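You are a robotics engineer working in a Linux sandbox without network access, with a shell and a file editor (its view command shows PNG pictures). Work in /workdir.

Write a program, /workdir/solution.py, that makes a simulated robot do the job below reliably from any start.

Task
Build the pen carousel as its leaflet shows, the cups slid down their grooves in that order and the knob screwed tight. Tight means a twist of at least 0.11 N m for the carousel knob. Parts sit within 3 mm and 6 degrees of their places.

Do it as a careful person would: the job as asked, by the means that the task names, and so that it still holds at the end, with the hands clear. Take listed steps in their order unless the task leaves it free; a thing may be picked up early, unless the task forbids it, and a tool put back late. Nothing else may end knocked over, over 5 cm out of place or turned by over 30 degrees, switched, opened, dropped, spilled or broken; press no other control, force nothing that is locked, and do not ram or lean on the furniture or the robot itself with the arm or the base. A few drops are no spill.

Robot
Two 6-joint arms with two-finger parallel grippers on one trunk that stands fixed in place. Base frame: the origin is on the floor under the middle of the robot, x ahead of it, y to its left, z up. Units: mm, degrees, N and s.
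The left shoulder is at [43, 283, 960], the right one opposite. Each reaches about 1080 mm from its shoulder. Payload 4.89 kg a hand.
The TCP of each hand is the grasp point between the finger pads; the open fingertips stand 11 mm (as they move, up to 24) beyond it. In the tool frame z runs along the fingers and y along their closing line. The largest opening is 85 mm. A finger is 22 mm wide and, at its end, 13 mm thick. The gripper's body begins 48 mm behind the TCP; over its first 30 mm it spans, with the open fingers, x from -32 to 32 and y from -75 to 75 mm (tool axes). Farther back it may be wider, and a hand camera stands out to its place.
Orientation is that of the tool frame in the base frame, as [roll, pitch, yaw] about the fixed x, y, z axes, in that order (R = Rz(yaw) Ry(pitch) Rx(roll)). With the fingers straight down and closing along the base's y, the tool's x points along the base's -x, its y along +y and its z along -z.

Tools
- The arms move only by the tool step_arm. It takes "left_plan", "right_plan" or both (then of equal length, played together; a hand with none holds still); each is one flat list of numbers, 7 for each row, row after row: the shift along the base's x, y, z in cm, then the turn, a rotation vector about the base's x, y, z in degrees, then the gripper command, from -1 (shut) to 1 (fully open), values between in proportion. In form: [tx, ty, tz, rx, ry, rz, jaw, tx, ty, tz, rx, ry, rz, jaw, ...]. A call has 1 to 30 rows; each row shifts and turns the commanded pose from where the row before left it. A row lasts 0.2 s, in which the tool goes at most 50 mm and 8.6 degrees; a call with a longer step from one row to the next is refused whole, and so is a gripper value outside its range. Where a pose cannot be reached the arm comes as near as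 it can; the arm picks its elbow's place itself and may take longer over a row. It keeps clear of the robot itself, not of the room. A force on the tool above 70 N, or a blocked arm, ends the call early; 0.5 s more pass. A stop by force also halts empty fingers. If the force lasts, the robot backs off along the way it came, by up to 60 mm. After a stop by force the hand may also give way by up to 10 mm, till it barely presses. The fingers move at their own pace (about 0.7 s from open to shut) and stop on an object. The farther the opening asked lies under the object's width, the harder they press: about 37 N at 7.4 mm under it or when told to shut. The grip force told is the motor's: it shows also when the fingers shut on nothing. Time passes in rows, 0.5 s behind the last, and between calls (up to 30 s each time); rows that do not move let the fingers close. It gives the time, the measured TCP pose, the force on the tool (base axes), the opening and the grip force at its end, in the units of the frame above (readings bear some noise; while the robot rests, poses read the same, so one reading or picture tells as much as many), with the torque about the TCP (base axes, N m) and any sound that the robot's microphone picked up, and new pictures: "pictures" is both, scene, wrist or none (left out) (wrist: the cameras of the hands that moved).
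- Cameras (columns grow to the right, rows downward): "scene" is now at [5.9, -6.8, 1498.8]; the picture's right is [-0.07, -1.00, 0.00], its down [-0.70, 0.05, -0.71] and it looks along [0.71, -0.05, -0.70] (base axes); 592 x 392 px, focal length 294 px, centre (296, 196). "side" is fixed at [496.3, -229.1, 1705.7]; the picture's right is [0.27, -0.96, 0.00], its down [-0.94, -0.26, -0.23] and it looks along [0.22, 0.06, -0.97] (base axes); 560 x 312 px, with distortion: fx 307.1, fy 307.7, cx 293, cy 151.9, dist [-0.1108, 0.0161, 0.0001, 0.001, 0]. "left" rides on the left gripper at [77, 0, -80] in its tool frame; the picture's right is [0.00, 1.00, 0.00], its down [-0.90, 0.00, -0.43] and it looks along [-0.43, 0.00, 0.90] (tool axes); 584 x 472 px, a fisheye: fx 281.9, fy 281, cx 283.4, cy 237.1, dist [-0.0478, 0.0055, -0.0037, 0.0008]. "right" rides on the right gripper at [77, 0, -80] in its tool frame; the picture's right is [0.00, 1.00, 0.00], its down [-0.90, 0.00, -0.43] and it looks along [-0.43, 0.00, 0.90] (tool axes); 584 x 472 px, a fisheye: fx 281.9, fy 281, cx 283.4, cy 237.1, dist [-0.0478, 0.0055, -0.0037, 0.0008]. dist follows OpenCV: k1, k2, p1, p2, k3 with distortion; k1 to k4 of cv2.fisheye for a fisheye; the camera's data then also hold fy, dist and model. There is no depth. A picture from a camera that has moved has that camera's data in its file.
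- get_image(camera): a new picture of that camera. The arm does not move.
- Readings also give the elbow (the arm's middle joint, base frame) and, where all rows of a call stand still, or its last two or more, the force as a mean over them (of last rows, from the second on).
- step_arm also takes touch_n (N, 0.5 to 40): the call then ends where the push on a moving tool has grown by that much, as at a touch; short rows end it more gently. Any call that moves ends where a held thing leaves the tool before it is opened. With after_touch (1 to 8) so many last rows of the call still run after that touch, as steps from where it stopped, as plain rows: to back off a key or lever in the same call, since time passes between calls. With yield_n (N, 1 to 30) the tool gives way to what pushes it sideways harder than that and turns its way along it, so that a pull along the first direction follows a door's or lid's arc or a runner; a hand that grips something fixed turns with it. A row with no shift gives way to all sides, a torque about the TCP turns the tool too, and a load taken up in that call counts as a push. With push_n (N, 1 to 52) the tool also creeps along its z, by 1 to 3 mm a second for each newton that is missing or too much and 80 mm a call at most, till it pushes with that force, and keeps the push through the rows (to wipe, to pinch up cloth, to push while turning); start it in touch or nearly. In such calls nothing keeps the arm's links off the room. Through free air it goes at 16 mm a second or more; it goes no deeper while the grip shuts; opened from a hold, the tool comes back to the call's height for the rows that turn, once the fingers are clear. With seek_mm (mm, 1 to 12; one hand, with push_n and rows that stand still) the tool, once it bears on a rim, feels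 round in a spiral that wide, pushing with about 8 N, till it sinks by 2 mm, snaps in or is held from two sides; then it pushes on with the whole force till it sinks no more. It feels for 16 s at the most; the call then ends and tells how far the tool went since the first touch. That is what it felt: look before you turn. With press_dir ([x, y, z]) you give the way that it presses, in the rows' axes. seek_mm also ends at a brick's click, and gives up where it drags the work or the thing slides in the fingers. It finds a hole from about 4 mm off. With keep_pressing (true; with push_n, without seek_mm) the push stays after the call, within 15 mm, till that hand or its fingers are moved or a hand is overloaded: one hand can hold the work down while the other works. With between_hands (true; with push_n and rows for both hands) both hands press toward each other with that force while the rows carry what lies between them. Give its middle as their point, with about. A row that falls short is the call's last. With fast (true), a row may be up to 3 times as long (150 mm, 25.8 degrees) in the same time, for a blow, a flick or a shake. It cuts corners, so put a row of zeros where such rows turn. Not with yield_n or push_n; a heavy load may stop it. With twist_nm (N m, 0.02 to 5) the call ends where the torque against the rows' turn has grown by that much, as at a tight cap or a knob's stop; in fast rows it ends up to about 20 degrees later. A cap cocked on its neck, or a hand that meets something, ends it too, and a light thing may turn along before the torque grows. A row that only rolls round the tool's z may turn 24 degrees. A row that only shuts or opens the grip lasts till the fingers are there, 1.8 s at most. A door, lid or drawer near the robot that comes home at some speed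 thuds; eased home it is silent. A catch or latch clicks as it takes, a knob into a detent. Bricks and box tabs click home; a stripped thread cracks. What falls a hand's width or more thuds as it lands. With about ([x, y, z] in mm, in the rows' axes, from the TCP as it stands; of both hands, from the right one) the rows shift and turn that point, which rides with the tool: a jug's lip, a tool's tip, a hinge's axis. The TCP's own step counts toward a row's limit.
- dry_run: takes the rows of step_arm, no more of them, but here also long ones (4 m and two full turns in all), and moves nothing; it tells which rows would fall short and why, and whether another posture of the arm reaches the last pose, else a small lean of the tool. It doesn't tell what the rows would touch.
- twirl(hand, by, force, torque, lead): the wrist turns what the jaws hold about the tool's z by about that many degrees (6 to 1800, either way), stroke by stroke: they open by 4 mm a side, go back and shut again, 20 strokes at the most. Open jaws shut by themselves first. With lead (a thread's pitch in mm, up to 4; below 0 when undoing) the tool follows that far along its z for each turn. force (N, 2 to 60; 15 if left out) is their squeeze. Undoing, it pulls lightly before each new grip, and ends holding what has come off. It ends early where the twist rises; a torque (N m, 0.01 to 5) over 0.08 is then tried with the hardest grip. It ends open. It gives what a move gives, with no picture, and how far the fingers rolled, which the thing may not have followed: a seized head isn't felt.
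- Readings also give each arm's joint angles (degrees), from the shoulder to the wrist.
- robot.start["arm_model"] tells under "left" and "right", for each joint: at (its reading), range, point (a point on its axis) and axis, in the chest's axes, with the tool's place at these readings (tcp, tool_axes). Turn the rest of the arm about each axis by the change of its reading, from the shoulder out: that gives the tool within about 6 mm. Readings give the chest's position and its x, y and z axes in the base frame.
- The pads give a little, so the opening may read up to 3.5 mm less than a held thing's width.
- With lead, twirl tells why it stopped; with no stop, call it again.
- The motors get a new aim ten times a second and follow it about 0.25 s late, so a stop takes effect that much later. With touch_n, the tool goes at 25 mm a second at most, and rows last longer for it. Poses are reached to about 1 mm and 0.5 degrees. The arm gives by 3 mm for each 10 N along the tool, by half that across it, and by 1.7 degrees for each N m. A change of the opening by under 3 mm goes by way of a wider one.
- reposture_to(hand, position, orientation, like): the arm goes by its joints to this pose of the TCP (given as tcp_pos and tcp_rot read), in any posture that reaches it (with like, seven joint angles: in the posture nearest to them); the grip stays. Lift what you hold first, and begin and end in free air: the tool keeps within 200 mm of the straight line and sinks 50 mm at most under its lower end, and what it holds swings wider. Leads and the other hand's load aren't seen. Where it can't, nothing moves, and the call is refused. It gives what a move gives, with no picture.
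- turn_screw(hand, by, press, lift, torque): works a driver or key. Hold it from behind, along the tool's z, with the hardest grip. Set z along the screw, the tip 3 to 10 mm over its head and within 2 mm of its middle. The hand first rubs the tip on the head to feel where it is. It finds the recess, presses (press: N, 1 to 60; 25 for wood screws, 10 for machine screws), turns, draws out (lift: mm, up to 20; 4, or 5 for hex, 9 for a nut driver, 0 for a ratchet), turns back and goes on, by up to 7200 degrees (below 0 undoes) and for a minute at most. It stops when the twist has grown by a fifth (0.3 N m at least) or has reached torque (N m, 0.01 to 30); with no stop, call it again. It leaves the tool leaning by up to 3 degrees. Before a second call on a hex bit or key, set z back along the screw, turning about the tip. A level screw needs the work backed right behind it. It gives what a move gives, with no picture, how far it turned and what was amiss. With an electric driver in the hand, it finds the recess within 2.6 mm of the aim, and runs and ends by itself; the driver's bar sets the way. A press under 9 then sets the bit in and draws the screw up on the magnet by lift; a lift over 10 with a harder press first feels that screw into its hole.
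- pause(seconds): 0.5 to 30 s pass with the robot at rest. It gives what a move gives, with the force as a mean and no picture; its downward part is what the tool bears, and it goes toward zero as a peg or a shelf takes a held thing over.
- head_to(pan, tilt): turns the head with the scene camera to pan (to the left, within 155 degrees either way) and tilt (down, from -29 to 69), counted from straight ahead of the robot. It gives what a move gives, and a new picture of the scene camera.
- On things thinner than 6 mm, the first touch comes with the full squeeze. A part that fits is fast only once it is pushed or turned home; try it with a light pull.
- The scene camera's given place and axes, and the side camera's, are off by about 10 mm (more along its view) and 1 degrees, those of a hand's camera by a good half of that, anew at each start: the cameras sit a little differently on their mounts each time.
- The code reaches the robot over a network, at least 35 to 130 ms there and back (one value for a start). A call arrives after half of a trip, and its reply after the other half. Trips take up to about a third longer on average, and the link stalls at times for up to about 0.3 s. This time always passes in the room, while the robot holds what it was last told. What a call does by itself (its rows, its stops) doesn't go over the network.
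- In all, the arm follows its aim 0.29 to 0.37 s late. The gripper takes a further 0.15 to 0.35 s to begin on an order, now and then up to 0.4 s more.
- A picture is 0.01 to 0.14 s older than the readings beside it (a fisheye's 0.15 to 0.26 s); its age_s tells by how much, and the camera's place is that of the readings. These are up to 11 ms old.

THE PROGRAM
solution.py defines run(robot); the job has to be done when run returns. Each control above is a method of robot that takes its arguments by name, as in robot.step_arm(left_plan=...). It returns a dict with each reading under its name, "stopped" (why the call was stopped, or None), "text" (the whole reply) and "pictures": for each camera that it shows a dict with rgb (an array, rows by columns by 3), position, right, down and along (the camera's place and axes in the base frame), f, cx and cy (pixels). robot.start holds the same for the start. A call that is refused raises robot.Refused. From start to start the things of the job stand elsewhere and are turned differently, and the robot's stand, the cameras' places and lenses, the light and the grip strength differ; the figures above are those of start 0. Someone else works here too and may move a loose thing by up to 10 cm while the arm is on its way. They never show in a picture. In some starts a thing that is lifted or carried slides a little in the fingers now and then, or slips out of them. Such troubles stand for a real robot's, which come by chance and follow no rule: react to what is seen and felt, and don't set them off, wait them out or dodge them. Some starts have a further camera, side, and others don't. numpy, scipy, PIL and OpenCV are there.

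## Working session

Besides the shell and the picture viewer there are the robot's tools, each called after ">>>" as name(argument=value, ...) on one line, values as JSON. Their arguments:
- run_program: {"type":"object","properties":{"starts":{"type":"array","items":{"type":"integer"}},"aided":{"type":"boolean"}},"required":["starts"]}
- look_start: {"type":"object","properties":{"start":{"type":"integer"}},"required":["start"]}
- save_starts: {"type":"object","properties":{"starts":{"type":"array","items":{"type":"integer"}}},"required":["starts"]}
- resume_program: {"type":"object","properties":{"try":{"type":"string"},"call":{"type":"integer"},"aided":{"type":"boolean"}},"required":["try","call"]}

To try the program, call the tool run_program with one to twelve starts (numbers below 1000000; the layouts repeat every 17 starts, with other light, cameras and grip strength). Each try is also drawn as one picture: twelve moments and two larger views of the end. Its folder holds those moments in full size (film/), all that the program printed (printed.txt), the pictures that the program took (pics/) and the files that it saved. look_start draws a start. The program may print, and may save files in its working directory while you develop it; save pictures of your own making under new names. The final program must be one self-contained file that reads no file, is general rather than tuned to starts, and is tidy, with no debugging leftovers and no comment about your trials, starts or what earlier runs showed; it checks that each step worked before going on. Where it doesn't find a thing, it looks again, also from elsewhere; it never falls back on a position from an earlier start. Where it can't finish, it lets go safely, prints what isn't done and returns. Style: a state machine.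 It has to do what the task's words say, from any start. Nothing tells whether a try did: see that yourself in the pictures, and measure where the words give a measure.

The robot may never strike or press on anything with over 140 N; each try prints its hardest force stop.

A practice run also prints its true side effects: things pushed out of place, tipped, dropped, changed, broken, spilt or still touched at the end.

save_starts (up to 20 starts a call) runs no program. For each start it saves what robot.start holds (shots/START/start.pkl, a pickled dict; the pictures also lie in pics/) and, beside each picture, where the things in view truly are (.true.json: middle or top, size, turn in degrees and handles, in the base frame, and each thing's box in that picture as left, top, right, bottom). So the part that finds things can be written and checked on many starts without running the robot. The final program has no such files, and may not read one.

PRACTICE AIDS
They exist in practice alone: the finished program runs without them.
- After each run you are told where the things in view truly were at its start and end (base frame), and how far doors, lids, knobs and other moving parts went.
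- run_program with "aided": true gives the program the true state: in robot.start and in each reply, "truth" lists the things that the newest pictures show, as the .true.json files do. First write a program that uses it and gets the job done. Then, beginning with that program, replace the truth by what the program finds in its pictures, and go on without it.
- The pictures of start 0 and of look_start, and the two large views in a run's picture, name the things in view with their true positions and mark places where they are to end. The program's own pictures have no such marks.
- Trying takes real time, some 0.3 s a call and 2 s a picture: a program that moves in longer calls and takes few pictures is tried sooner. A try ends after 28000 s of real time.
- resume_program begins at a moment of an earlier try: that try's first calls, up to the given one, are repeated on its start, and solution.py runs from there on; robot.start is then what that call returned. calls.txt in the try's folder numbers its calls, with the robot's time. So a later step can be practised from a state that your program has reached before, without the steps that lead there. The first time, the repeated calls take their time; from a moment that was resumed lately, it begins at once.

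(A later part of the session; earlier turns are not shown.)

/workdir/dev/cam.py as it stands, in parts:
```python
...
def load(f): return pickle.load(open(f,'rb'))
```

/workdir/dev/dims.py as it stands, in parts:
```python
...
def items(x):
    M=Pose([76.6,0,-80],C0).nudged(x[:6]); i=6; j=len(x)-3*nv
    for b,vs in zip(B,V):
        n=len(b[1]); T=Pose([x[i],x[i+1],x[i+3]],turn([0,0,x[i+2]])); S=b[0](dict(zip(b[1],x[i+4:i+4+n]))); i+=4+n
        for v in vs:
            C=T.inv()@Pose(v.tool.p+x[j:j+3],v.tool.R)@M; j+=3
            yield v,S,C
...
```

>>> run_program(starts=[0,2], aided=true)

```text
start 0: the program ran to its end; ended at 378 s after 188 calls; force stops 0; side effects: none; picture: runs/014_start0/film.png
truly, at the start (base frame, mm): carousel foot middle [734.0, -96.0, 805.0], turned -98.0 degrees; bearing ring middle [623.0, 72.0, 734.0], turned -10.0 degrees; carousel turntable middle [804.0, 122.0, 786.0], turned -73.0 degrees; red pen cup middle [725.0, -292.0, 780.0], turned -96.0 degrees; yellow pen cup middle [849.0, -241.0, 774.0], turned 151.0 degrees; teal pen cup middle [904.0, -85.0, 768.0], turned 76.0 degrees; blue pen cup middle [639.0, -237.0, 762.0], turned -132.0 degrees; carousel knob middle [654.0, 199.0, 743.0], turned 172.0 degrees; teal washi tape roll middle [670.0, 300.0, 742.0], turned -90.0 degrees; yellow washi tape roll middle [780.0, 305.0, 737.0], turned -90.0 degrees; tape stand middle [710.0, 430.0, 761.0], turned -90.0 degrees; pink washi tape roll middle [860.0, 390.0, 737.0], turned -90.0 degrees
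truly, at the end (base frame, mm): carousel foot middle [734.0, -96.0, 805.0], turned -98.0 degrees; bearing ring middle [734.0, -96.0, 750.0], turned 0.0 degrees; carousel turntable middle [734.0, -96.0, 811.0], turned -68.0 degrees; red pen cup middle [752.0, -140.0, 810.0], turned -68.0 degrees; yellow pen cup middle [849.0, -241.0, 774.0], turned 151.0 degrees; teal pen cup middle [904.0, -85.0, 768.0], turned 76.0 degrees; blue pen cup middle [639.0, -237.0, 762.0], turned -132.0 degrees; carousel knob middle [734.0, -96.0, 881.0], turned -6.0 degrees; carousel leaflet middle [1098.0, -98.0, 863.0], turned -76.0 degrees
 0
[ 2.4 -2.8] [ 1.6 -2.2] 814.0 True [-0.3  0.9  0.4] -70.0 -70.0 0
[2.6 0.2] [2.7 0.7] 808.0 False [-0.5 -0.1 -0.2] -70.0 -70.0 0
[3.8 0.5] [4.5 0.9] 802.0 False [-1.2  0.1 -0.7] -69.0 -69.0 2
[2.6 1.3] [2.6 1. ] 802.0 False [ 1.3  0.1 -0.5] -68.0 -68.0 2
[ 3.1 -1.9] [ 3.3 -1. ] 806.0 True [ 2.1  1.6 -1.7] -68.0 -68.0 2
[1.7 0.1] [ 1.7 -0.1] 811.0 True [ 2.8 -0.7 -1.8] -69.0 -69.0 2
push -60 {'touch_n': 8} t 169.9 [753.8, -144.0, 859.1] [179.9, 0.1, -68.4] F [-1.4, -1.6, 1.0] M [-0.2, -0.04, 0.09] w 50.4
     | stopped in row 26 (right hand): the force on the tool changed by as much as was asked; the commanded pose now lies on the row's line, as far along as the tool got
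push -8 {'touch_n': 15} t 173.8 [753.9, -143.2, 858.7] [179.8, -0.1, -68.2] F [-1.3, -2.9, 13.1] M [-0.39, -0.06, 0.13] w 50.4
     | 
   truth red pen [753.0, -140.0, 810.0] -68.0 1 [759.0, 860.0]
push 6 {'touch_n': 6} t 177.0 [753.8, -143.2, 858.8] [179.9, 0.0, -68.3] F [1.0, -3.6, 3.9] M [-0.36, -0.22, 0.06] w 50.4
     | 
   truth red pen [752.0, -140.0, 810.0] -68.0 1 [759.0, 860.0]
   truth foot [734.0, -96.0, 805.0] -98.0 0 [730.0, 881.0]
   truth knob [732.0, -99.0, 917.0] 172.0 0 [904.0, 929.0]
push -15 {'touch_n': 3} t 204.2 [735.0, -95.3, 915.4] [179.7, -0.3, -179.8] F [-0.7, -0.5, 0.3] M [-0.03, -0.02, -0.01] w 31.6
     | stopped in row 15 (left hand): the force on the tool changed by as much as was asked; the commanded pose now lies on the row's line, as far along as the tool got
   truth knob [735.0, -95.0, 892.0] 172.0 1 [879.0, 905.0]
272.1 [732.9, -95.6, 913.3] [-179.9, 0.1, -0.7] 46.9 [0.01, 0.03, -0.03]
     | fingers rolled: 1080.0 | strokes: 7
   truth knob [734.0, -96.0, 885.0] 173.0 0 [872.0, 898.0]
   truth foot [734.0, -96.0, 805.0] -98.0 0 [730.0, 881.0]
   truth turntable [734.0, -95.0, 811.0] -68.0 0 [755.0, 867.0]
337.4 [734.1, -96.0, 910.8] [-179.2, 0.3, -0.8] 45.7 [0.03, -0.01, 0.01]
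     | fingers rolled: 900.0 | strokes: 6
   truth knob [734.0, -96.0, 882.0] -6.0 0 [869.0, 895.0]
   truth foot [734.0, -96.0, 805.0] -98.0 0 [730.0, 881.0]
   truth turntable [734.0, -95.0, 811.0] -68.0 0 [755.0, 867.0]
376.3 [734.0, -95.9, 909.6] [179.9, -0.9, 55.0] 46.7 [-0.01, -0.01, 0.01]
     | fingers rolled: 306.0 | strokes: 4 | stopped: the twist at the wrist rose to the torque asked for
   truth knob [734.0, -96.0, 881.0] -6.0 0 [868.0, 893.0]
   truth foot [734.0, -96.0, 805.0] -98.0 0 [730.0, 881.0]
   truth turntable [734.0, -96.0, 811.0] -68.0 0 [755.0, 867.0]

start 2: the program crashed; ended at 21 s after 18 calls; force stops 0; side effects: none; picture: runs/014_start2/film.png
truly, at the start (base frame, mm): carousel foot middle [757.0, -63.0, 805.0], turned -87.0 degrees; bearing ring middle [768.0, -205.0, 734.0], turned -56.0 degrees; carousel turntable middle [821.0, 136.0, 786.0], turned -72.0 degrees; red pen cup middle [669.0, -271.0, 780.0], turned 169.0 degrees; yellow pen cup middle [644.0, -190.0, 774.0], turned -94.0 degrees; teal pen cup middle [910.0, -135.0, 768.0], turned -108.0 degrees; blue pen cup middle [834.0, -301.0, 762.0], turned 10.0 degrees; carousel knob middle [682.0, 63.0, 743.0], turned 87.0 degrees; teal washi tape roll middle [670.0, 300.0, 742.0], turned -90.0 degrees; yellow washi tape roll middle [780.0, 305.0, 737.0], turned -90.0 degrees
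truly, at the end (base frame, mm): carousel foot middle [757.0, -63.0, 805.0], turned -87.0 degrees; bearing ring middle [768.0, -205.0, 734.0], turned -56.0 degrees; carousel turntable middle [821.0, 136.0, 786.0], turned -72.0 degrees; red pen cup middle [669.0, -271.0, 780.0], turned 169.0 degrees; yellow pen cup middle [644.0, -190.0, 774.0], turned -94.0 degrees; teal pen cup middle [910.0, -135.0, 768.0], turned -108.0 degrees; blue pen cup middle [834.0, -301.0, 762.0], turned 10.0 degrees; carousel knob middle [682.0, 63.0, 743.0], turned 87.0 degrees; teal washi tape roll middle [670.0, 300.0, 742.0], turned -90.0 degrees; yellow washi tape roll middle [780.0, 305.0, 737.0], turned -90.0 degrees; carousel leaflet middle [1072.0, -83.0, 863.0], turned -95.0 degrees
Traceback (most recent call last):
  File "solution.py", line 103, in run
    d=Dev(robot); quiet(base_built,d); h='right'
                  ~~~~~^^^^^^^^^^^^^^
  File "solution.py", line 83, in quiet
    with contextlib.redirect_stdout(io.StringIO()): return f(*a,**k)
                                                           ~^^^^^^^^
  File "solution.py", line 93, in base_built
    push(d,h,-25,touch_n=8); push(d,h,842-d.pose(h)[0][2],touch_n=8)
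                             ~~~~^^^^^^^^^^^^^^^^^^^^^^^^^^^^^^^^^^^
  File "solution.py", line 53, in push
    n=int(np.ceil(abs(dz)/step)); o=d.call('step_arm',**{h+'_plan':[0,0,dz/n/10,0,0,0,d.jaw[h]]*n},**kw)
                                    ~~~~~~^^^^^^^^^^^^^^^^^^^^^^^^^^^^^^^^^^^^^^^^^^^^^^^^^^^^^^^^^^^^^^
  File "solution.py", line 12, in call
    o=getattr(s.r,name)(**kw)
Refused: plan must be a list of 7 to 210 entries
```

```bash
cd /workdir; for s in 0 2; do head -16 runs/014_start$s/printed.txt | cut -c1-150; done
```

```text
   truth red pen [750.0, -141.0, 871.0] -70.0 0 [821.0, 921.0]
   truth turntable [734.0, -96.0, 811.0] -70.0 0 [755.0, 867.0]
[ 1.6 -0.3] [ 2.  -0.8] 809.0 False [ 0.3 -0.5  0. ] -71.0 -70.0 0
[1.3 1.4] [1.1 0.6] 809.0 False [-0.5 -0.  -1.1] -70.0 -71.0 0
[ 1.5 -1.2] [ 0.9 -0.6] 815.0 True [-0.6  0.3  0.7] -70.0 -70.0 0
[1.8 2.5] [1.3 1.4] 808.0 False [ 0.5 -1.5  0.6] -69.0 -70.0 0
[ 2.1 -1.6] [ 1.6 -1.6] 808.0 False [-0.7  0.9  0.3] -70.0 -68.0 0
[1.8 2.8] [1.1 1.9] 809.0 False [ 0.1 -0.4 -0.5] -70.0 -70.0 0
[ 2.4 -2.8] [ 1.6 -2.2] 814.0 True [-0.3  0.9  0.4] -70.0 -70.0 0
[2.6 0.2] [2.7 0.7] 808.0 False [-0.5 -0.1 -0.2] -70.0 -70.0 0
[3.8 0.5] [4.5 0.9] 802.0 False [-1.2  0.1 -0.7] -69.0 -69.0 2
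[2.6 1.3] [2.6 1. ] 802.0 False [ 1.3  0.1 -0.5] -68.0 -68.0 2
[ 3.1 -1.9] [ 3.3 -1. ] 806.0 True [ 2.1  1.6 -1.7] -68.0 -68.0 2
[1.7 0.1] [ 1.7 -0.1] 811.0 True [ 2.8 -0.7 -1.8] -69.0 -69.0 2
push -60 {'touch_n': 8} t 169.9 [753.8, -144.0, 859.1] [179.9, 0.1, -68.4] F [-1.4, -1.6, 1.0] M [-0.2, -0.04, 0.09] w 50.4
     | stopped in row 26 (right hand): the force on the tool changed by as much as was asked; the commanded pose now lies on the row's line, as far al
Traceback (most recent call last):
  File "solution.py", line 103, in run
    d=Dev(robot); quiet(base_built,d); h='right'
                  ~~~~~^^^^^^^^^^^^^^
  File "solution.py", line 83, in quiet
    with contextlib.redirect_stdout(io.StringIO()): return f(*a,**k)
                                                           ~^^^^^^^^
  File "solution.py", line 93, in base_built
    push(d,h,-25,touch_n=8); push(d,h,842-d.pose(h)[0][2],touch_n=8)
                             ~~~~^^^^^^^^^^^^^^^^^^^^^^^^^^^^^^^^^^^
  File "solution.py", line 53, in push
    n=int(np.ceil(abs(dz)/step)); o=d.call('step_arm',**{h+'_plan':[0,0,dz/n/10,0,0,0,d.jaw[h]]*n},**kw)
```

```bash
cd /workdir && ls && wc -l dev/*.py && cat dev/base.py
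```

```text
dev
pics
runs
shots
solution.py
start0
  101 dev/base.py
   19 dev/cam.py
   52 dev/dims.py
   13 dev/ov.py
   15 dev/tile.py
   96 dev/vis0.py
  296 total
import numpy as np, cv2, pickle
from scipy.spatial.transform import Rotation as Rot
def rpy(r): return Rot.from_euler('xyz', r, degrees=True).as_matrix()
def rv(v): return Rot.from_rotvec(v, degrees=True).as_matrix()
DOWN = rpy([180,0,180])
def down(yaw=0): return rv([0,0,yaw]) @ DOWN
class Dev:
    def __init__(s, robot):
        s.r=robot; s.last=robot.start; s.jaw={'left':1.,'right':1.}; s.n=0
    def pose(s,h): return np.array(s.last[h+'_tcp_pos'],float), rpy(s.last[h+'_tcp_rot'])
    def call(s,name,**kw):
        o=getattr(s.r,name)(**kw)
        if 'left_tcp_pos' in o: s.last=o
        return o
    def move(s,h,p=None,R=None,jaw=None,step=45,rstep=8,hold=0,**kw):
        p0,R0=s.pose(h)
        p=p0 if p is None else np.array(p,float); R=R0 if R is None else R
        if jaw is not None: s.jaw[h]=jaw
        d=p-p0; w=Rot.from_matrix(R@R0.T).as_rotvec(degrees=True)
        n=max(1,int(np.ceil(max(np.linalg.norm(d)/step,np.linalg.norm(w)/rstep))))
        rows=[[*(d/n/10),*(w/n),s.jaw[h]]]*n+[[0]*6+[s.jaw[h]]]*hold
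        while rows:
            o=s.call('step_arm',**{h+'_plan':[float(x) for r in rows[:30] for x in r]},**kw); rows=rows[30:]
            if o['stopped']: break
        p1,R1=s.pose(h)
        print(h,'t',o['time'],'->',p.round(1),'err',(p1-p).round(1),Rot.from_matrix(R1@R.T).as_rotvec(degrees=True).round(1),'F',o[h+'_wrist_force'],'M',o[h+'_moment'],'w',o[h+'_gripper_width'],o[h+'_grip_force'],o['stopped'] or '')
        return o
    def pic(s,cam,name=None):
        o=s.r.get_image(camera=cam); P=o['pictures'][cam]
        name=name or f'v{s.n:02d}'; s.n+=1
        pickle.dump(dict(pic=P,last={k:v for k,v in s.last.items() if k!='pictures'},truth=o.get('truth')),open(name+'.pkl','wb'))
        return P
CAM=np.array([77.,0,-80])
def cam_pose(campos,look,yaw=0):
    """tool pose with camera at campos, pitched so that it looks `look` degrees up from straight down"""
    R=rv([0,0,yaw])@rv([0,-(look-25.46),0])@DOWN
    return np.array(campos)-R@CAM,R
np.set_printoptions(precision=2,suppress=True,linewidth=200)
def J(w): return w/42.5-1
def tip(w): return 11+np.sqrt(57.15**2-(37.4-(85-w)/2)**2)-43.2
def truth(d,cam,name):
    o=d.r.get_image(camera=cam)
    t=[t for t in o['truth'] if name in t['name']]
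    print('   truth',[(k['name'],k['centre'],k['yaw'],k['tilt']) for k in t])
    return t[0] if t else None
def fine(d,h,p,R):
    for i in range(4):
        if i and np.linalg.norm((d.pose(h)[0]-p)[:2])<.55: break
        d.move(h,p,R)
def extra(o):
    print('     |',' | '.join(l for l in o['text'].split('\n') if not l.startswith(('left_','right_','chest','head','time','left joints','right joints'))))
def push(d,h,dz,step=2,**kw):
    n=int(np.ceil(abs(dz)/step)); o=d.call('step_arm',**{h+'_plan':[0,0,dz/n/10,0,0,0,d.jaw[h]]*n},**kw)
    print('push',dz,kw,'t',o['time'],o[h+'_tcp_pos'],o[h+'_tcp_rot'],'F',o[h+'_wrist_force'],'M',o[h+'_moment'],'w',o[h+'_gripper_width']); extra(o); return o
def T(d,h,name,show=True):
    for cam in (h,'scene','side'):
        t=[t for t in d.r.get_image(camera=cam)['truth'] if name in t['name']]
        if t:
            if show: print('   truth',name,t[0]['centre'],t[0]['yaw'],t[0]['tilt'],t[0].get('foot_top_z'))
            return t[0]
def grab(d,h,name,dz,w,yaw=lambda t:0,shift=0):
    for _ in range(4):
        t=T(d,h,name); c=np.array(t['centre']); R=down(yaw(t)); c=c+shift*np.array([np.cos(np.radians(t['yaw'])),np.sin(np.radians(t['yaw'])),0])
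        d.move(h,[*d.pose(h)[0][:2],950]); d.move(h,[c[0],c[1],950],R,jaw=J(w)); d.move(h,c+[0,0,dz+45],hold=5)
        if np.linalg.norm(np.array(T(d,h,name,False)['centre'])-t['centre'])<2: break
    fine(d,h,c+[0,0,dz],R); d.move(h,jaw=-1); return c
def cupin(d,h,name,H,k,err=(0,0),tn=4):
    t=T(d,h,'turntable'); F=np.array(t['centre']); top=t['foot_top_z'][0]+60
    a=t['yaw']+90*k
    def yaw(t):
        return (t['yaw']+90)%180-90
    c=grab(d,h,name,H/2-6,66,yaw,3); t=T(d,h,name); R0=d.pose(h)[1]
    d.move(h,c+[0,0,H/2+120],step=25)
    dy=(a-t['yaw']+180)%360-180; R=rv([0,0,dy])@R0
    u=np.array([np.cos(np.radians(a)),np.sin(np.radians(a)),0]); v=np.cross([0,0,1],u)
    g=F+50.8*u+err[0]*u+err[1]*v; g[2]=top+H-6+15
    d.move(h,g+[0,0,20],R,step=25)
    t=T(d,h,name); off=np.array(t['centre'])+3*u-d.pose(h)[0]; print('off',off,'goal',g,'yaw',a); off[2]=0
    fine(d,h,g-off-[0,0,9],R); d.pic(h,name[:3]+'_above')
    return u,v
import io, contextlib
def quiet(f,*a,**k):
    with contextlib.redirect_stdout(io.StringIO()): return f(*a,**k)
def base_built(d):
    h='left'
    d.move('right',[500,-450,1050])
    c=grab(d,h,'ring',tip(41)-3,60)
    d.move(h,[c[0],c[1],925],step=25)
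    F=np.array(T(d,h,'foot')['centre']); F[2]=881
    d.move(h,[F[0],F[1],925],step=25)
    t=T(d,h,'ring'); off=np.array(t['centre'])-d.pose(h)[0]
    fine(d,h,F-off+[0,0,4.5+8],down(0))
    push(d,h,-25,touch_n=8); push(d,h,842-d.pose(h)[0][2],touch_n=8)
    extra(d.move(h,jaw=J(60),hold=3))
    c=grab(d,h,'turntable',42,50)
    d.move(h,[c[0],c[1],990],hold=2,step=25)
    d.move(h,[F[0],F[1],990],step=25)
    t=T(d,h,'turntable'); off=np.array(t['centre'])-d.pose(h)[0]
    fine(d,h,F-off+[0,0,56+8],down(0))
    push(d,h,-130,step=5,touch_n=14)
    d.move(h,jaw=J(50),hold=2); d.move(h,[F[0],F[1],980]); d.move(h,[600,300,1000])
```

```bash
cd /workdir && cat dev/vis0.py && cat dev/dims.py && cat dev/cam.py dev/tile.py
```

```text
import numpy as np, cv2, pickle
from scipy.spatial.transform import Rotation as Rot
def rpy(r): return Rot.from_euler('xyz', r, degrees=True).as_matrix()
def turn(v): return Rot.from_rotvec(v, degrees=True).as_matrix()
def unit(v): v=np.asarray(v,float); return v/np.maximum(np.linalg.norm(v,axis=-1,keepdims=True),1e-9)
class Pose:
    def __init__(s,p=(0,0,0),R=None): s.p=np.array(p,float); s.R=np.eye(3) if R is None else np.array(R,float)
    def __matmul__(s,o): return Pose(s.p+s.R@o.p,s.R@o.R)
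    def inv(s): return Pose(-s.R.T@s.p,s.R.T)
    def apply(s,X): return np.asarray(X)@s.R.T+s.p
    def local(s,X): return (np.asarray(X)-s.p)@s.R
    def nudged(s,d): return Pose(s.p+d[:3],turn(d[3:])@s.R)
UP=np.array([0,0,1.])
def prism_distance(X,pr):
    cx,cy,hx,hy,r,z0,z1=pr
    a=np.abs(X[...,0]-cx)-hx+r; b=np.abs(X[...,1]-cy)-hy+r
    d=np.hypot(np.maximum(a,0),np.maximum(b,0))+np.minimum(np.maximum(a,b),0)-r
    h=np.maximum(z0-X[...,2],X[...,2]-z1)
    return np.hypot(np.maximum(d,0),np.maximum(h,0))+np.minimum(np.maximum(d,h),0)
class Shape:
    def __init__(s): s.rows=[]; s.solids=[]
    def _add(s,c,t,rho,m,spread,crease):
        n=len(c); B=lambda v,k: np.broadcast_to(v,(n,k))
        for sg in ((1,) if crease else (1,-1)):
            s.rows.append(np.hstack([c,B(sg*t,3),B(rho,1),B(m,3),B(-2 if crease else np.cos(np.radians(spread)),1)]))
    def line(s,a,b,rho=0.,m=(0,0,0),spread=180,crease=False,step=2.5,n=None):
        a,b=np.array(a,float),np.array(b,float); n=n or max(2,int(np.linalg.norm(b-a)/step))
        s._add(a+(b-a)*((np.arange(n)+.5)/n)[:,None],unit(b-a),rho,unit(m),spread,crease)
    def circle(s,r,z,rho=0.,out=1,up=1,crease=False,n=48):
        a=np.arange(n)*2*np.pi/n; e=np.stack([np.cos(a),np.sin(a),0*a],1)
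        s._add(e*(r-out*rho)+UP*(z-up*rho),np.cross(UP,e),rho,unit(out*e+up*UP),45,crease)
    def solid(s,hx,hy,r,z0,z1,cx=0,cy=0): s.solids.append((cx,cy,hx,hy,r,z0,z1))
    def rod(s,r,z0,z1,skip=2,n=None): s.solid(r,r,r,z0,z1); s.line([0,0,z0+skip],[0,0,z1-skip],r,n=n)
    def distance(s,X): return np.min([prism_distance(X,p) for p in s.solids],0)
    def contour(s,eye):
        E=np.vstack(s.rows); c,t,rho,m,lim=E[:,:3],E[:,3:6],E[:,6:7],E[:,7:10],E[:,10]
        ray=c-eye; ray-= (ray*t).sum(1,keepdims=True)*t; L=np.linalg.norm(ray,axis=1,keepdims=True); ray/=L
        k=np.minimum(rho/L,.9); n=np.cross(t,ray)*np.sqrt(1-k*k)-ray*k
        ok=(n*m).sum(1)>=lim
        return (c+rho*n),t,n,ok
def hidden(X,eye,shape):
    d=eye-X; L=np.linalg.norm(d,axis=1,keepdims=True); s=np.arange(2,200,2.)
    Q=X[:,None]+(d/L)[:,None]*np.minimum(s,L)[...,None]
    return shape.distance(Q).min(1)<-.4
def foot(D):
    s=Shape(); s.solid(D['R'],D['R'],D['R'],0,D['h']); s.circle(D['R'],D['h'],1.,n=90); s.circle(D['R'],0,1.,up=-1,n=90)
    s.rod(D['r'],D['h'],D['z1'],n=40); s.rod(D['rt'],D['z1'],D['z2'],n=4); s.circle(D['rt'],D['z2'],.8,n=12); return s
def ring(D):
    s=Shape(); s.solid(D['R'],D['R'],D['R'],0,D['h']); s.circle(D['R'],D['h'],.5); s.circle(D['R'],0,.5,up=-1); s.circle(D['r'],D['h'],.5,out=-1,n=20); return s
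def knob(D):
    s=Shape(); s.rod(D['R'],D['z1'],D['h'],n=6); s.rod(D['r'],0,D['z1'],1,n=3); s.circle(D['R'],D['h'],2); s.circle(D['R'],D['z1'],2,up=-1); s.circle(D['r'],0,.3,up=-1,n=24); return s
def table(D):
    s=Shape(); R,a,z=D['R'],D['a'],D['z1']; s.solid(R,R,R,0,D['h']); s.circle(R,D['h'],.5,crease=True,n=120)
    s.solid(a,a,0,0,z); s.rod(D['r'],z,D['z2'],n=20); s.circle(D['r'],D['z2'],1,n=30); s.circle(D['b'],D['z2'],.3,out=-1,n=20)
    for k in range(4):
        Q=turn([0,0,90*k])
        for g in (1,-1):
            s.line(Q@[a,g*(D['g']+1),z],Q@[a,g*(a-1),z],crease=True,n=6)
            s.line(Q@[a,g*D['g'],D['h']+3],Q@[a,g*D['g'],z-3],crease=True,n=8)
        s.line(Q@[a,a,D['h']+2],Q@[a,a,z-2],m=Q@[1,1,0],spread=45,n=14)
        s.line(Q@[a-D['gd'],-5,z],Q@[a-D['gd'],5,z],crease=True,n=4)
    return s
def cup(D):
    s=Shape(); a,r,h,w=D['a'],D['r'],D['h'],D['w']; s.solid(a,a,r,0,h); s.solid(3,D['tw'],0,0,D['th'],cx=-D['tx']+3)
    for k in range(4):
        Q=turn([0,0,90*k]); e=a-r-1; f=.8
        s.line(Q@[a-f,-e,h-f],Q@[a-f,e,h-f],f,Q@[1,0,1],45,n=16)
        s.line(Q@[a-w+f,-e,h-f],Q@[a-w+f,e,h-f],f,Q@[-1,0,1],45,n=16)
        s.line(Q@[a-f,-e,f],Q@[a-f,e,f],f,Q@[1,0,-1],45,n=16)
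        s.line(Q@[a-r,a-r,3],Q@[a-r,a-r,h-3],r,Q@[1,1,0],45,n=25)
    for g in (1,-1): s.line([-D['tx'],g*D['tw'],8],[-D['tx'],g*D['tw'],D['th']-2],crease=True,n=14)
    s.line([-D['tx'],-5,D['th']],[-D['tx'],5,D['th']],crease=True,n=4)
    return s
C0=np.array([[0,1,0],[-.9028,0,-.43],[-.43,0,.9028]]).T
C0=Rot.from_matrix(C0).as_matrix()
class View:
    def __init__(s,f,h,mode='tcp'):
        D=pickle.load(open(f,'rb')); P=s.P=D['pic']; L=D['last']; s.name=f[-6:-4]
        s.img=cv2.GaussianBlur(P['rgb'].astype(np.float32),(0,0),.6)
        R=Rot.from_matrix(np.array([P['right'],P['down'],P['along']]).T).as_matrix()@C0.T
        a=Pose(L[h+'_tcp_pos'],rpy(L[h+'_tcp_rot'])); b=Pose(P['position']-R@[76.6,0,-80],R)
        s.tool={'tcp':a,'cam':b,'mix':Pose((a.p+b.p)/2,R)}[mode]
    def pixel(s,X):
        P=s.P; r=np.hypot(X[...,0],X[...,1]); th=np.arctan2(r,X[...,2]); k=P['dist']; t2=th*th
        g=th*(1+t2*(k[0]+t2*(k[1]+t2*(k[2]+t2*k[3]))))/np.maximum(r,1e-9)
        return np.stack([P['cx']+P['f']*X[...,0]*g,P['cy']+P['fy']*X[...,1]*g],-1)
def find_edges(img,uv,nrm,reach):
    o=np.arange(-reach-1,reach+1.01,.5); tg=nrm[:,::-1]*[1,-1]; prof=0
    for k in (-1,0,1):
        Q=(uv[:,None]+k*tg[:,None]+o[None,:,None]*nrm[:,None]).astype(np.float32)
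        prof=prof+cv2.remap(img,Q[...,0],Q[...,1],cv2.INTER_LINEAR)/3
    g=np.linalg.norm(prof[:,2:]-prof[:,:-2],axis=-1); o=o[1:-1]
    pk=(g[:,1:-1]>=g[:,2:])&(g[:,1:-1]>g[:,:-2])
    sc=pk*np.sqrt(g[:,1:-1])*np.exp(-.5*(o[1:-1]/reach)**2*2); i=sc.argmax(1)+1; r=np.arange(len(i))
    a,b,c=g[r,i-1],g[r,i],g[r,i+1]
    return o[i]+.25*(a-c)/np.minimum(a-2*b+c,-1e-6), b*(sc.max(1)>0)
import sys; sys.path.insert(0,'dev')
from vis0 import *
from tile import tile, Image
from scipy.optimize import least_squares
np.set_printoptions(precision=2,suppress=True,linewidth=200)
def cp(x,y,yaw): return [x+3*np.cos(np.radians(yaw)),y+3*np.sin(np.radians(yaw)),yaw]
h=sys.argv[1]; mode=sys.argv[2]
r4,r5='runs/004_start0/','runs/005_start0/'
if h=='left':
    B=[(table,dict(R=82.5,h=4,a=24,z1=58,r=10.5,z2=112,b=5.2,g=5.5,gd=6),[804,122,-73],[r4+n for n in 't0 t1 t2 t3 t4 t5 t6'.split()]),
       (knob,dict(R=15.5,h=25.5,z1=7,r=10),[654,199,0],[r4+'k0',r4+'k1',r5+'k2']),
       (ring,dict(R=20.5,h=9,r=5.2),[623,72,0],[r4+'r0',r4+'r1'])]
else:
    B=[(foot,dict(R=69,h=14,r=4.8,z1=139,rt=4,z2=151),[734,-96,0],[r4+'f0',r4+'f1',r4+'f2',r5+'f3',r5+'f4']),
       (cup,dict(a=25,r=3.5,h=100,w=2.5,tx=31,tw=7.5,th=52),cp(725,-292,-96),[r5+n for n in 'c0 c1 c2 c3 c4'.split()]),
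       (cup,dict(a=25,r=3.5,h=64,w=2.5,tx=31,tw=7.5,th=52),cp(639,-237,-132),[r5+n for n in 'b0 b1 b2'.split()])]
V=[[View(f+'.pkl',h,mode) for f in b[3]] for b in B]
nv=sum(map(len,V))
x=np.concatenate([np.zeros(6)]+[np.r_[b[2],730,list(b[1].values())] for b in B]+[np.zeros(3*nv)]); x0=x.copy()
sig=np.concatenate([[6,6,6,.6,.6,.6]]+[np.r_[5,5,5,1,[2]*len(b[1])] for b in B]+[np.full(3*nv,.3)])
def items(x):
    M=Pose([76.6,0,-80],C0).nudged(x[:6]); i=6; j=len(x)-3*nv
    for b,vs in zip(B,V):
        n=len(b[1]); T=Pose([x[i],x[i+1],x[i+3]],turn([0,0,x[i+2]])); S=b[0](dict(zip(b[1],x[i+4:i+4+n]))); i+=4+n
        for v in vs:
            C=T.inv()@Pose(v.tool.p+x[j:j+3],v.tool.R)@M; j+=3
            yield v,S,C
for it,reach in enumerate([16,12,9,6,4,3,2,2,1.5,1.5]):
    obs=[]; ims=[]
    for v,S,C in items(x):
        X,t,n,ok=S.contour(C.p); ok&=~hidden(X,C.p,S); idx=np.flatnonzero(ok)
        uv=v.pixel(C.local(X[idx])); tg=unit(v.pixel(C.local(X[idx]+.1*t[idx]))-uv); nr=tg[:,::-1]*[1,-1]
        d,g=find_edges(v.img,uv,nr,reach); k=g>3
        obs.append((idx[k],(uv+d[:,None]*nr)[k],nr[k],np.minimum(g[k]/15,1)))
        im=cv2.resize(v.P['rgb'],None,fx=2,fy=2,interpolation=cv2.INTER_CUBIC)
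        for q in uv: cv2.circle(im,tuple(np.round((q*2+.5)*16).astype(int)),12,(255,0,255),-1,cv2.LINE_AA,4)
        c=np.clip((uv.mean(0)*2).astype(int),220,[940,720]); ims.append(im[c[1]-220:c[1]+220,c[0]-220:c[0]+220][::-1,::-1])
    def res(x): return np.concatenate([w*((v.pixel(C.local(S.contour(C.p)[0][idx]))-q)*nr).sum(1) for (v,S,C),(idx,q,nr,w) in zip(items(x),obs)])
    free=np.ones(len(x),bool)
    if it<4:
        free[:]=False; free[:6]=True
    for _ in range(3):
        r=res(x); 
        if _==0: J=np.stack([(res(x+.01*np.eye(len(x))[i])-r)/.01 for i in np.flatnonzero(free)],1)
        w=1/(1+(r/(.25*reach))**2)
        x[free]-=np.linalg.solve(J.T@(J*w[:,None])+np.diag(1/sig[free]**2),J.T@(w*r)+((x-x0)/sig**2)[free])
    print(it,np.median(np.abs(res(x))),x[:6])
i=6
for b in B:
    n=len(b[1]); print(b[0].__name__,x[i:i+4],b[2],dict(zip(b[1],x[i+4:i+4+n].round(2).tolist()))); i+=4+n
print(x[i:].reshape(-1,3).T, x[i:].std())
Image.fromarray(tile(ims,4)).save(f'dev/fit_{h}.png')
import numpy as np, cv2, pickle
from PIL import Image
def project(P,X):
    X=np.asarray(X,float)-P['position']
    x,y,z=X@P['right'],X@P['down'],X@P['along']
    if P.get('model')=='fisheye':
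        r=np.hypot(x,y); th=np.arctan2(r,z); k=P['dist']
        td=th*(1+k[0]*th**2+k[1]*th**4+k[2]*th**6+k[3]*th**8); s=td/np.maximum(r,1e-9)
        return np.stack([P['cx']+P['f']*x*s,P['cy']+P['fy']*y*s],-1)
    x,y=x/z,y/z
    if P.get('model')=='radial':
        k=P['dist']; r2=x*x+y*y; g=1+k[0]*r2+k[1]*r2**2
        x,y=x*g,y*g
    return np.stack([P['cx']+P['f']*x,P['cy']+P.get('fy',P['f'])*y],-1)
def plane(P,o,u,v,w,h,res):
    a,b=np.meshgrid((np.arange(int(w/res))+.5)*res-w/2,(np.arange(int(h/res))+.5)*res-h/2)
    uv=project(P,np.array(o)+a[...,None]*np.array(u)+b[...,None]*np.array(v)).astype(np.float32)
    return cv2.remap(P['rgb'],uv[...,0],uv[...,1],cv2.INTER_CUBIC)
def load(f): return pickle.load(open(f,'rb'))
import sys; sys.path.insert(0,'dev')
from cam import *
def tile(ims,cols):
    h=max(i.shape[0] for i in ims); w=max(i.shape[1] for i in ims)
    out=np.zeros((h*((len(ims)+cols-1)//cols),w*cols,3),np.uint8)
    for k,i in enumerate(ims):
        if i.ndim==2: i=np.dstack([i]*3)
        out[(k//cols)*h:(k//cols)*h+i.shape[0],(k%cols)*w:(k%cols)*w+i.shape[1]]=i
    return out
if __name__=='__main__':
    d=sys.argv[1]; ims=[]
    for n in sys.argv[2:]:
        im=load(f'{d}/{n}.pkl')['pic']['rgb'][::-1,::-1]
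        ims.append(cv2.resize(im[95:375,160:440],None,fx=2,fy=2,interpolation=cv2.INTER_CUBIC))
    Image.fromarray(tile(ims,3)).save('dev/a.png')
```

View /workdir/start0/pics/000_scene.png

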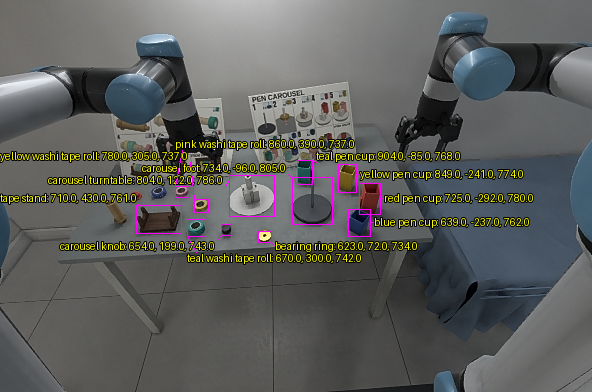

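```bash
cd /workdir && cat > dev/lay.py <<'E'
import pickle, json, glob, numpy as np
for s in range(17):
    T={}
    for f in glob.glob(f'shots/{s}/pics/*.true.json'):
        J=json.load(open(f))
        J=J if isinstance(J,list) else J.get('things',J)
        for t in J: T[t['name']]=t
    S=pickle.load(open(f'shots/{s}/start.pkl','rb'))
    if s==0: print(T.keys()); print(S.keys()); print(S['arm_model'])
    print(s,list(S['pictures']),' '.join(f"{n.replace('carousel ','')[:9]}({t['centre'][0]:.0f},{t['centre'][1]:.0f},{t['yaw']:.0f})" for n,t in sorted(T.items()) if any(k in n for k in ('cup','foot','ring','knob','turn'))))
E
python dev/lay.py; ls runs/014*; ls runs
```

```text
dict_keys(['carousel foot', 'bearing ring', 'carousel turntable', 'red pen cup', 'yellow pen cup', 'teal pen cup', 'blue pen cup', 'carousel knob', 'teal washi tape roll', 'yellow washi tape roll', 'tape stand', 'pink washi tape roll'])
dict_keys(['stopped', 'text', 'time', 'left_tcp_pos', 'left_tcp_rot', 'left_wrist_force', 'left_moment', 'left_gripper_width', 'left_grip_force', 'left_joint angles', 'left_elbow', 'right_tcp_pos', 'right_tcp_rot', 'right_wrist_force', 'right_moment', 'right_gripper_width', 'right_grip_force', 'right_joint angles', 'right_elbow', 'chest position', 'chest axes', 'head pan, tilt', 'pictures', 'arm_model'])
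{'left': {'at': [6.9, 12.81, 0.0, 90.98, 103.8, 90.0, 6.88], 'range': [[-170.0, 170.0], [-95.0, 112.0], [0.0, 0.0], [2.0, 164.0], [-66.0, 273.0], [-170.0, 170.0], [-175.0, 175.0]], 'point': [[60.0, 420.0, 0.0], [43.4, 283.0, 0.0], [43.4, 283.0, 0.0], [152.7, 401.7, 414.4], [530.7, 356.0, 320.9], [515.4, 229.9, 320.9], [614.7, 217.9, 220.9]], 'axis': [[0.0, 0.0, -1.0], [0.1202, 0.9927, 0.0], [0.0, 0.0, 0.0], [0.1202, 0.9927, 0.0], [-0.1202, -0.9927, 0.0], [0.9927, -0.1202, 0.0], [0.0, 0.0, 1.0]], 'slides': [False, False, False, False, False, False, False], 'tcp': [614.7, 217.8, 78.9], 'tool_axes': [[-1.0, 0.0005, 0.0], [0.0005, 1.0, 0.0], [0.0, 0.0, -1.0]]}, 'right': {'at': [-6.99, 6.66, 0.0, 94.9, 101.56, 90.01, -6.96], 'range': [[-170.0, 170.0], [-95.0, 112.0], [0.0, 0.0], [2.0, 164.0], [-66.0, 273.0], [-170.0, 170.0], [-175.0, 175.0]], 'point': [[60.0, -420.0, 0.0], [76.8, -283.0, 0.0], [76.8, -283.0, 0.0], [109.8, -419.1, 422.1], [491.0, -465.8, 343.6], [506.4, -339.7, 343.6], [605.7, -351.9, 243.6]], 'axis': [[0.0, 0.0, 1.0], [0.1217, 0.9926, 0.0], [0.0, 0.0, 0.0], [0.1217, 0.9926, 0.0], [-0.1217, -0.9926, 0.0], [-0.9926, 0.1217, -0.0001], [0.0001, -0.0002, -1.0]], 'slides': [False, False, False, False, False, False, False], 'tcp': [605.7, -351.9, 101.6], 'tool_axes': [[-1.0, 0.0005, -0.0001], [0.0005, 1.0, -0.0002], [0.0001, -0.0002, -1.0]]}}
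0 ['scene', 'right', 'left', 'side'] bearing r(623,72,-10) blue pen (639,-237,-132) foot(734,-96,-98) knob(654,199,172) turntable(804,122,-73) red pen c(725,-292,-96) teal pen (904,-85,76) yellow pe(849,-241,151)
1 ['scene', 'right', 'left', 'side'] bearing r(617,-29,50) blue pen (892,-335,-179) foot(753,-27,-94) knob(695,158,-102) turntable(833,172,-89) red pen c(661,-270,118) teal pen (804,-166,174) yellow pe(639,-179,109)
2 ['scene', 'right', 'left', 'side'] bearing r(768,-205,-56) blue pen (834,-301,10) foot(757,-63,-87) knob(682,63,87) turntable(821,136,-72) red pen c(669,-271,169) teal pen (910,-135,-108) yellow pe(644,-190,-94)
3 ['scene', 'right', 'left', 'side'] bearing r(650,62,-102) blue pen (647,-297,-112) foot(730,-60,-90) knob(850,-27,-13) turntable(794,136,-87) red pen c(745,-305,29) teal pen (848,-152,-10) yellow pe(736,-195,-98)
4 ['scene', 'right', 'left', 'side'] bearing r(892,-99,97) blue pen (856,-186,7) foot(709,-62,-86) knob(878,86,51) turntable(751,125,-95) red pen c(665,-233,69) teal pen (834,-352,75) yellow pe(764,-247,-77)
5 ['scene', 'right', 'left', 'side'] bearing r(619,23,37) blue pen (683,-212,177) foot(765,-78,-105) knob(593,218,59) turntable(782,121,-98) red pen c(791,-388,141) teal pen (790,-264,-155) yellow pe(898,-248,34)
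6 ['scene', 'right', 'left', 'side'] bearing r(726,42,86) blue pen (800,-254,-111) foot(842,-115,-90) knob(797,118,96) turntable(918,68,-85) red pen c(791,-375,133) teal pen (895,-256,-159) yellow pe(712,-117,-172)
7 ['scene', 'right', 'left', 'side'] bearing r(849,-10,91) blue pen (612,-5,83) foot(742,-74,-91) knob(641,213,-39) turntable(795,143,64) red pen c(823,-341,-112) teal pen (889,-159,133) yellow pe(718,-216,-9)
8 ['scene', 'right', 'left', 'side'] bearing r(636,-55,85) blue pen (744,-417,-102) foot(839,-121,56) knob(625,52,110) turntable(841,130,-180) red pen c(800,-279,-41) teal pen (900,-453,68) yellow pe(664,-208,-49)
9 ['scene', 'right', 'left', 'side'] bearing r(628,76,-78) blue pen (835,-217,79) foot(749,-46,-80) knob(665,211,-113) turntable(798,149,-96) red pen c(881,-9,-48) teal pen (655,-261,-99) yellow pe(787,-333,29)
10 ['scene', 'right', 'left', 'side'] bearing r(637,21,153) blue pen (691,-302,156) foot(845,-143,-67) knob(640,223,-158) turntable(782,84,-74) red pen c(837,-307,-60) teal pen (674,-198,72) yellow pe(627,129,10)
11 ['scene', 'right', 'left', 'side'] bearing r(717,-248,-177) blue pen (641,-254,120) foot(662,-70,33) knob(665,179,-122) turntable(813,152,-158) red pen c(829,-117,-110) teal pen (805,-310,-131) yellow pe(903,-223,104)
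12 ['scene', 'right', 'left', 'side'] bearing r(906,-113,-145) blue pen (737,-398,9) foot(730,-60,-90) knob(625,6,180) turntable(841,122,-91) red pen c(652,-367,61) teal pen (855,-203,-77) yellow pe(660,-226,-62)
13 ['scene', 'right', 'left', 'side'] bearing r(952,-19,-2) blue pen (827,-346,80) foot(790,-99,63) knob(738,128,104) turntable(874,106,177) red pen c(851,-259,66) teal pen (934,-356,-83) yellow pe(735,-391,110)
14 ['scene', 'right', 'left', 'side'] bearing r(665,204,-91) blue pen (721,-306,-7) foot(743,-62,2) knob(603,41,115) turntable(815,135,-70) red pen c(895,-30,17) teal pen (878,-159,-161) yellow pe(737,-224,43)
15 ['scene', 'right', 'left', 'side'] bearing r(719,-61,63) blue pen (746,-331,108) foot(889,-59,93) knob(750,109,-175) turntable(907,149,-75) red pen c(991,-202,123) teal pen (780,-186,33) yellow pe(739,39,69)
16 ['scene', 'right', 'left', 'side'] bearing r(922,-201,134) blue pen (692,-325,-59) foot(749,-197,-95) knob(695,115,147) turntable(846,67,3) red pen c(781,-416,122) teal pen (670,2,81) yellow pe(912,-308,-6)
runs/014_start0:
calls.txt
end.pkl
film
film.png
pics
printed.txt
red_above.pkl
solution.py

runs/014_start2:
calls.txt
film
film.png
pics
printed.txt
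solution.py
002_start0
003_start0
004_start0
005_start0
006_start0
007_start0
008_start0
008_start1
008_start17
008_start2
008_start3
009_start0
010_start0
011_start0
012_start0
013_start0
013_start1
014_start0
014_start2
```

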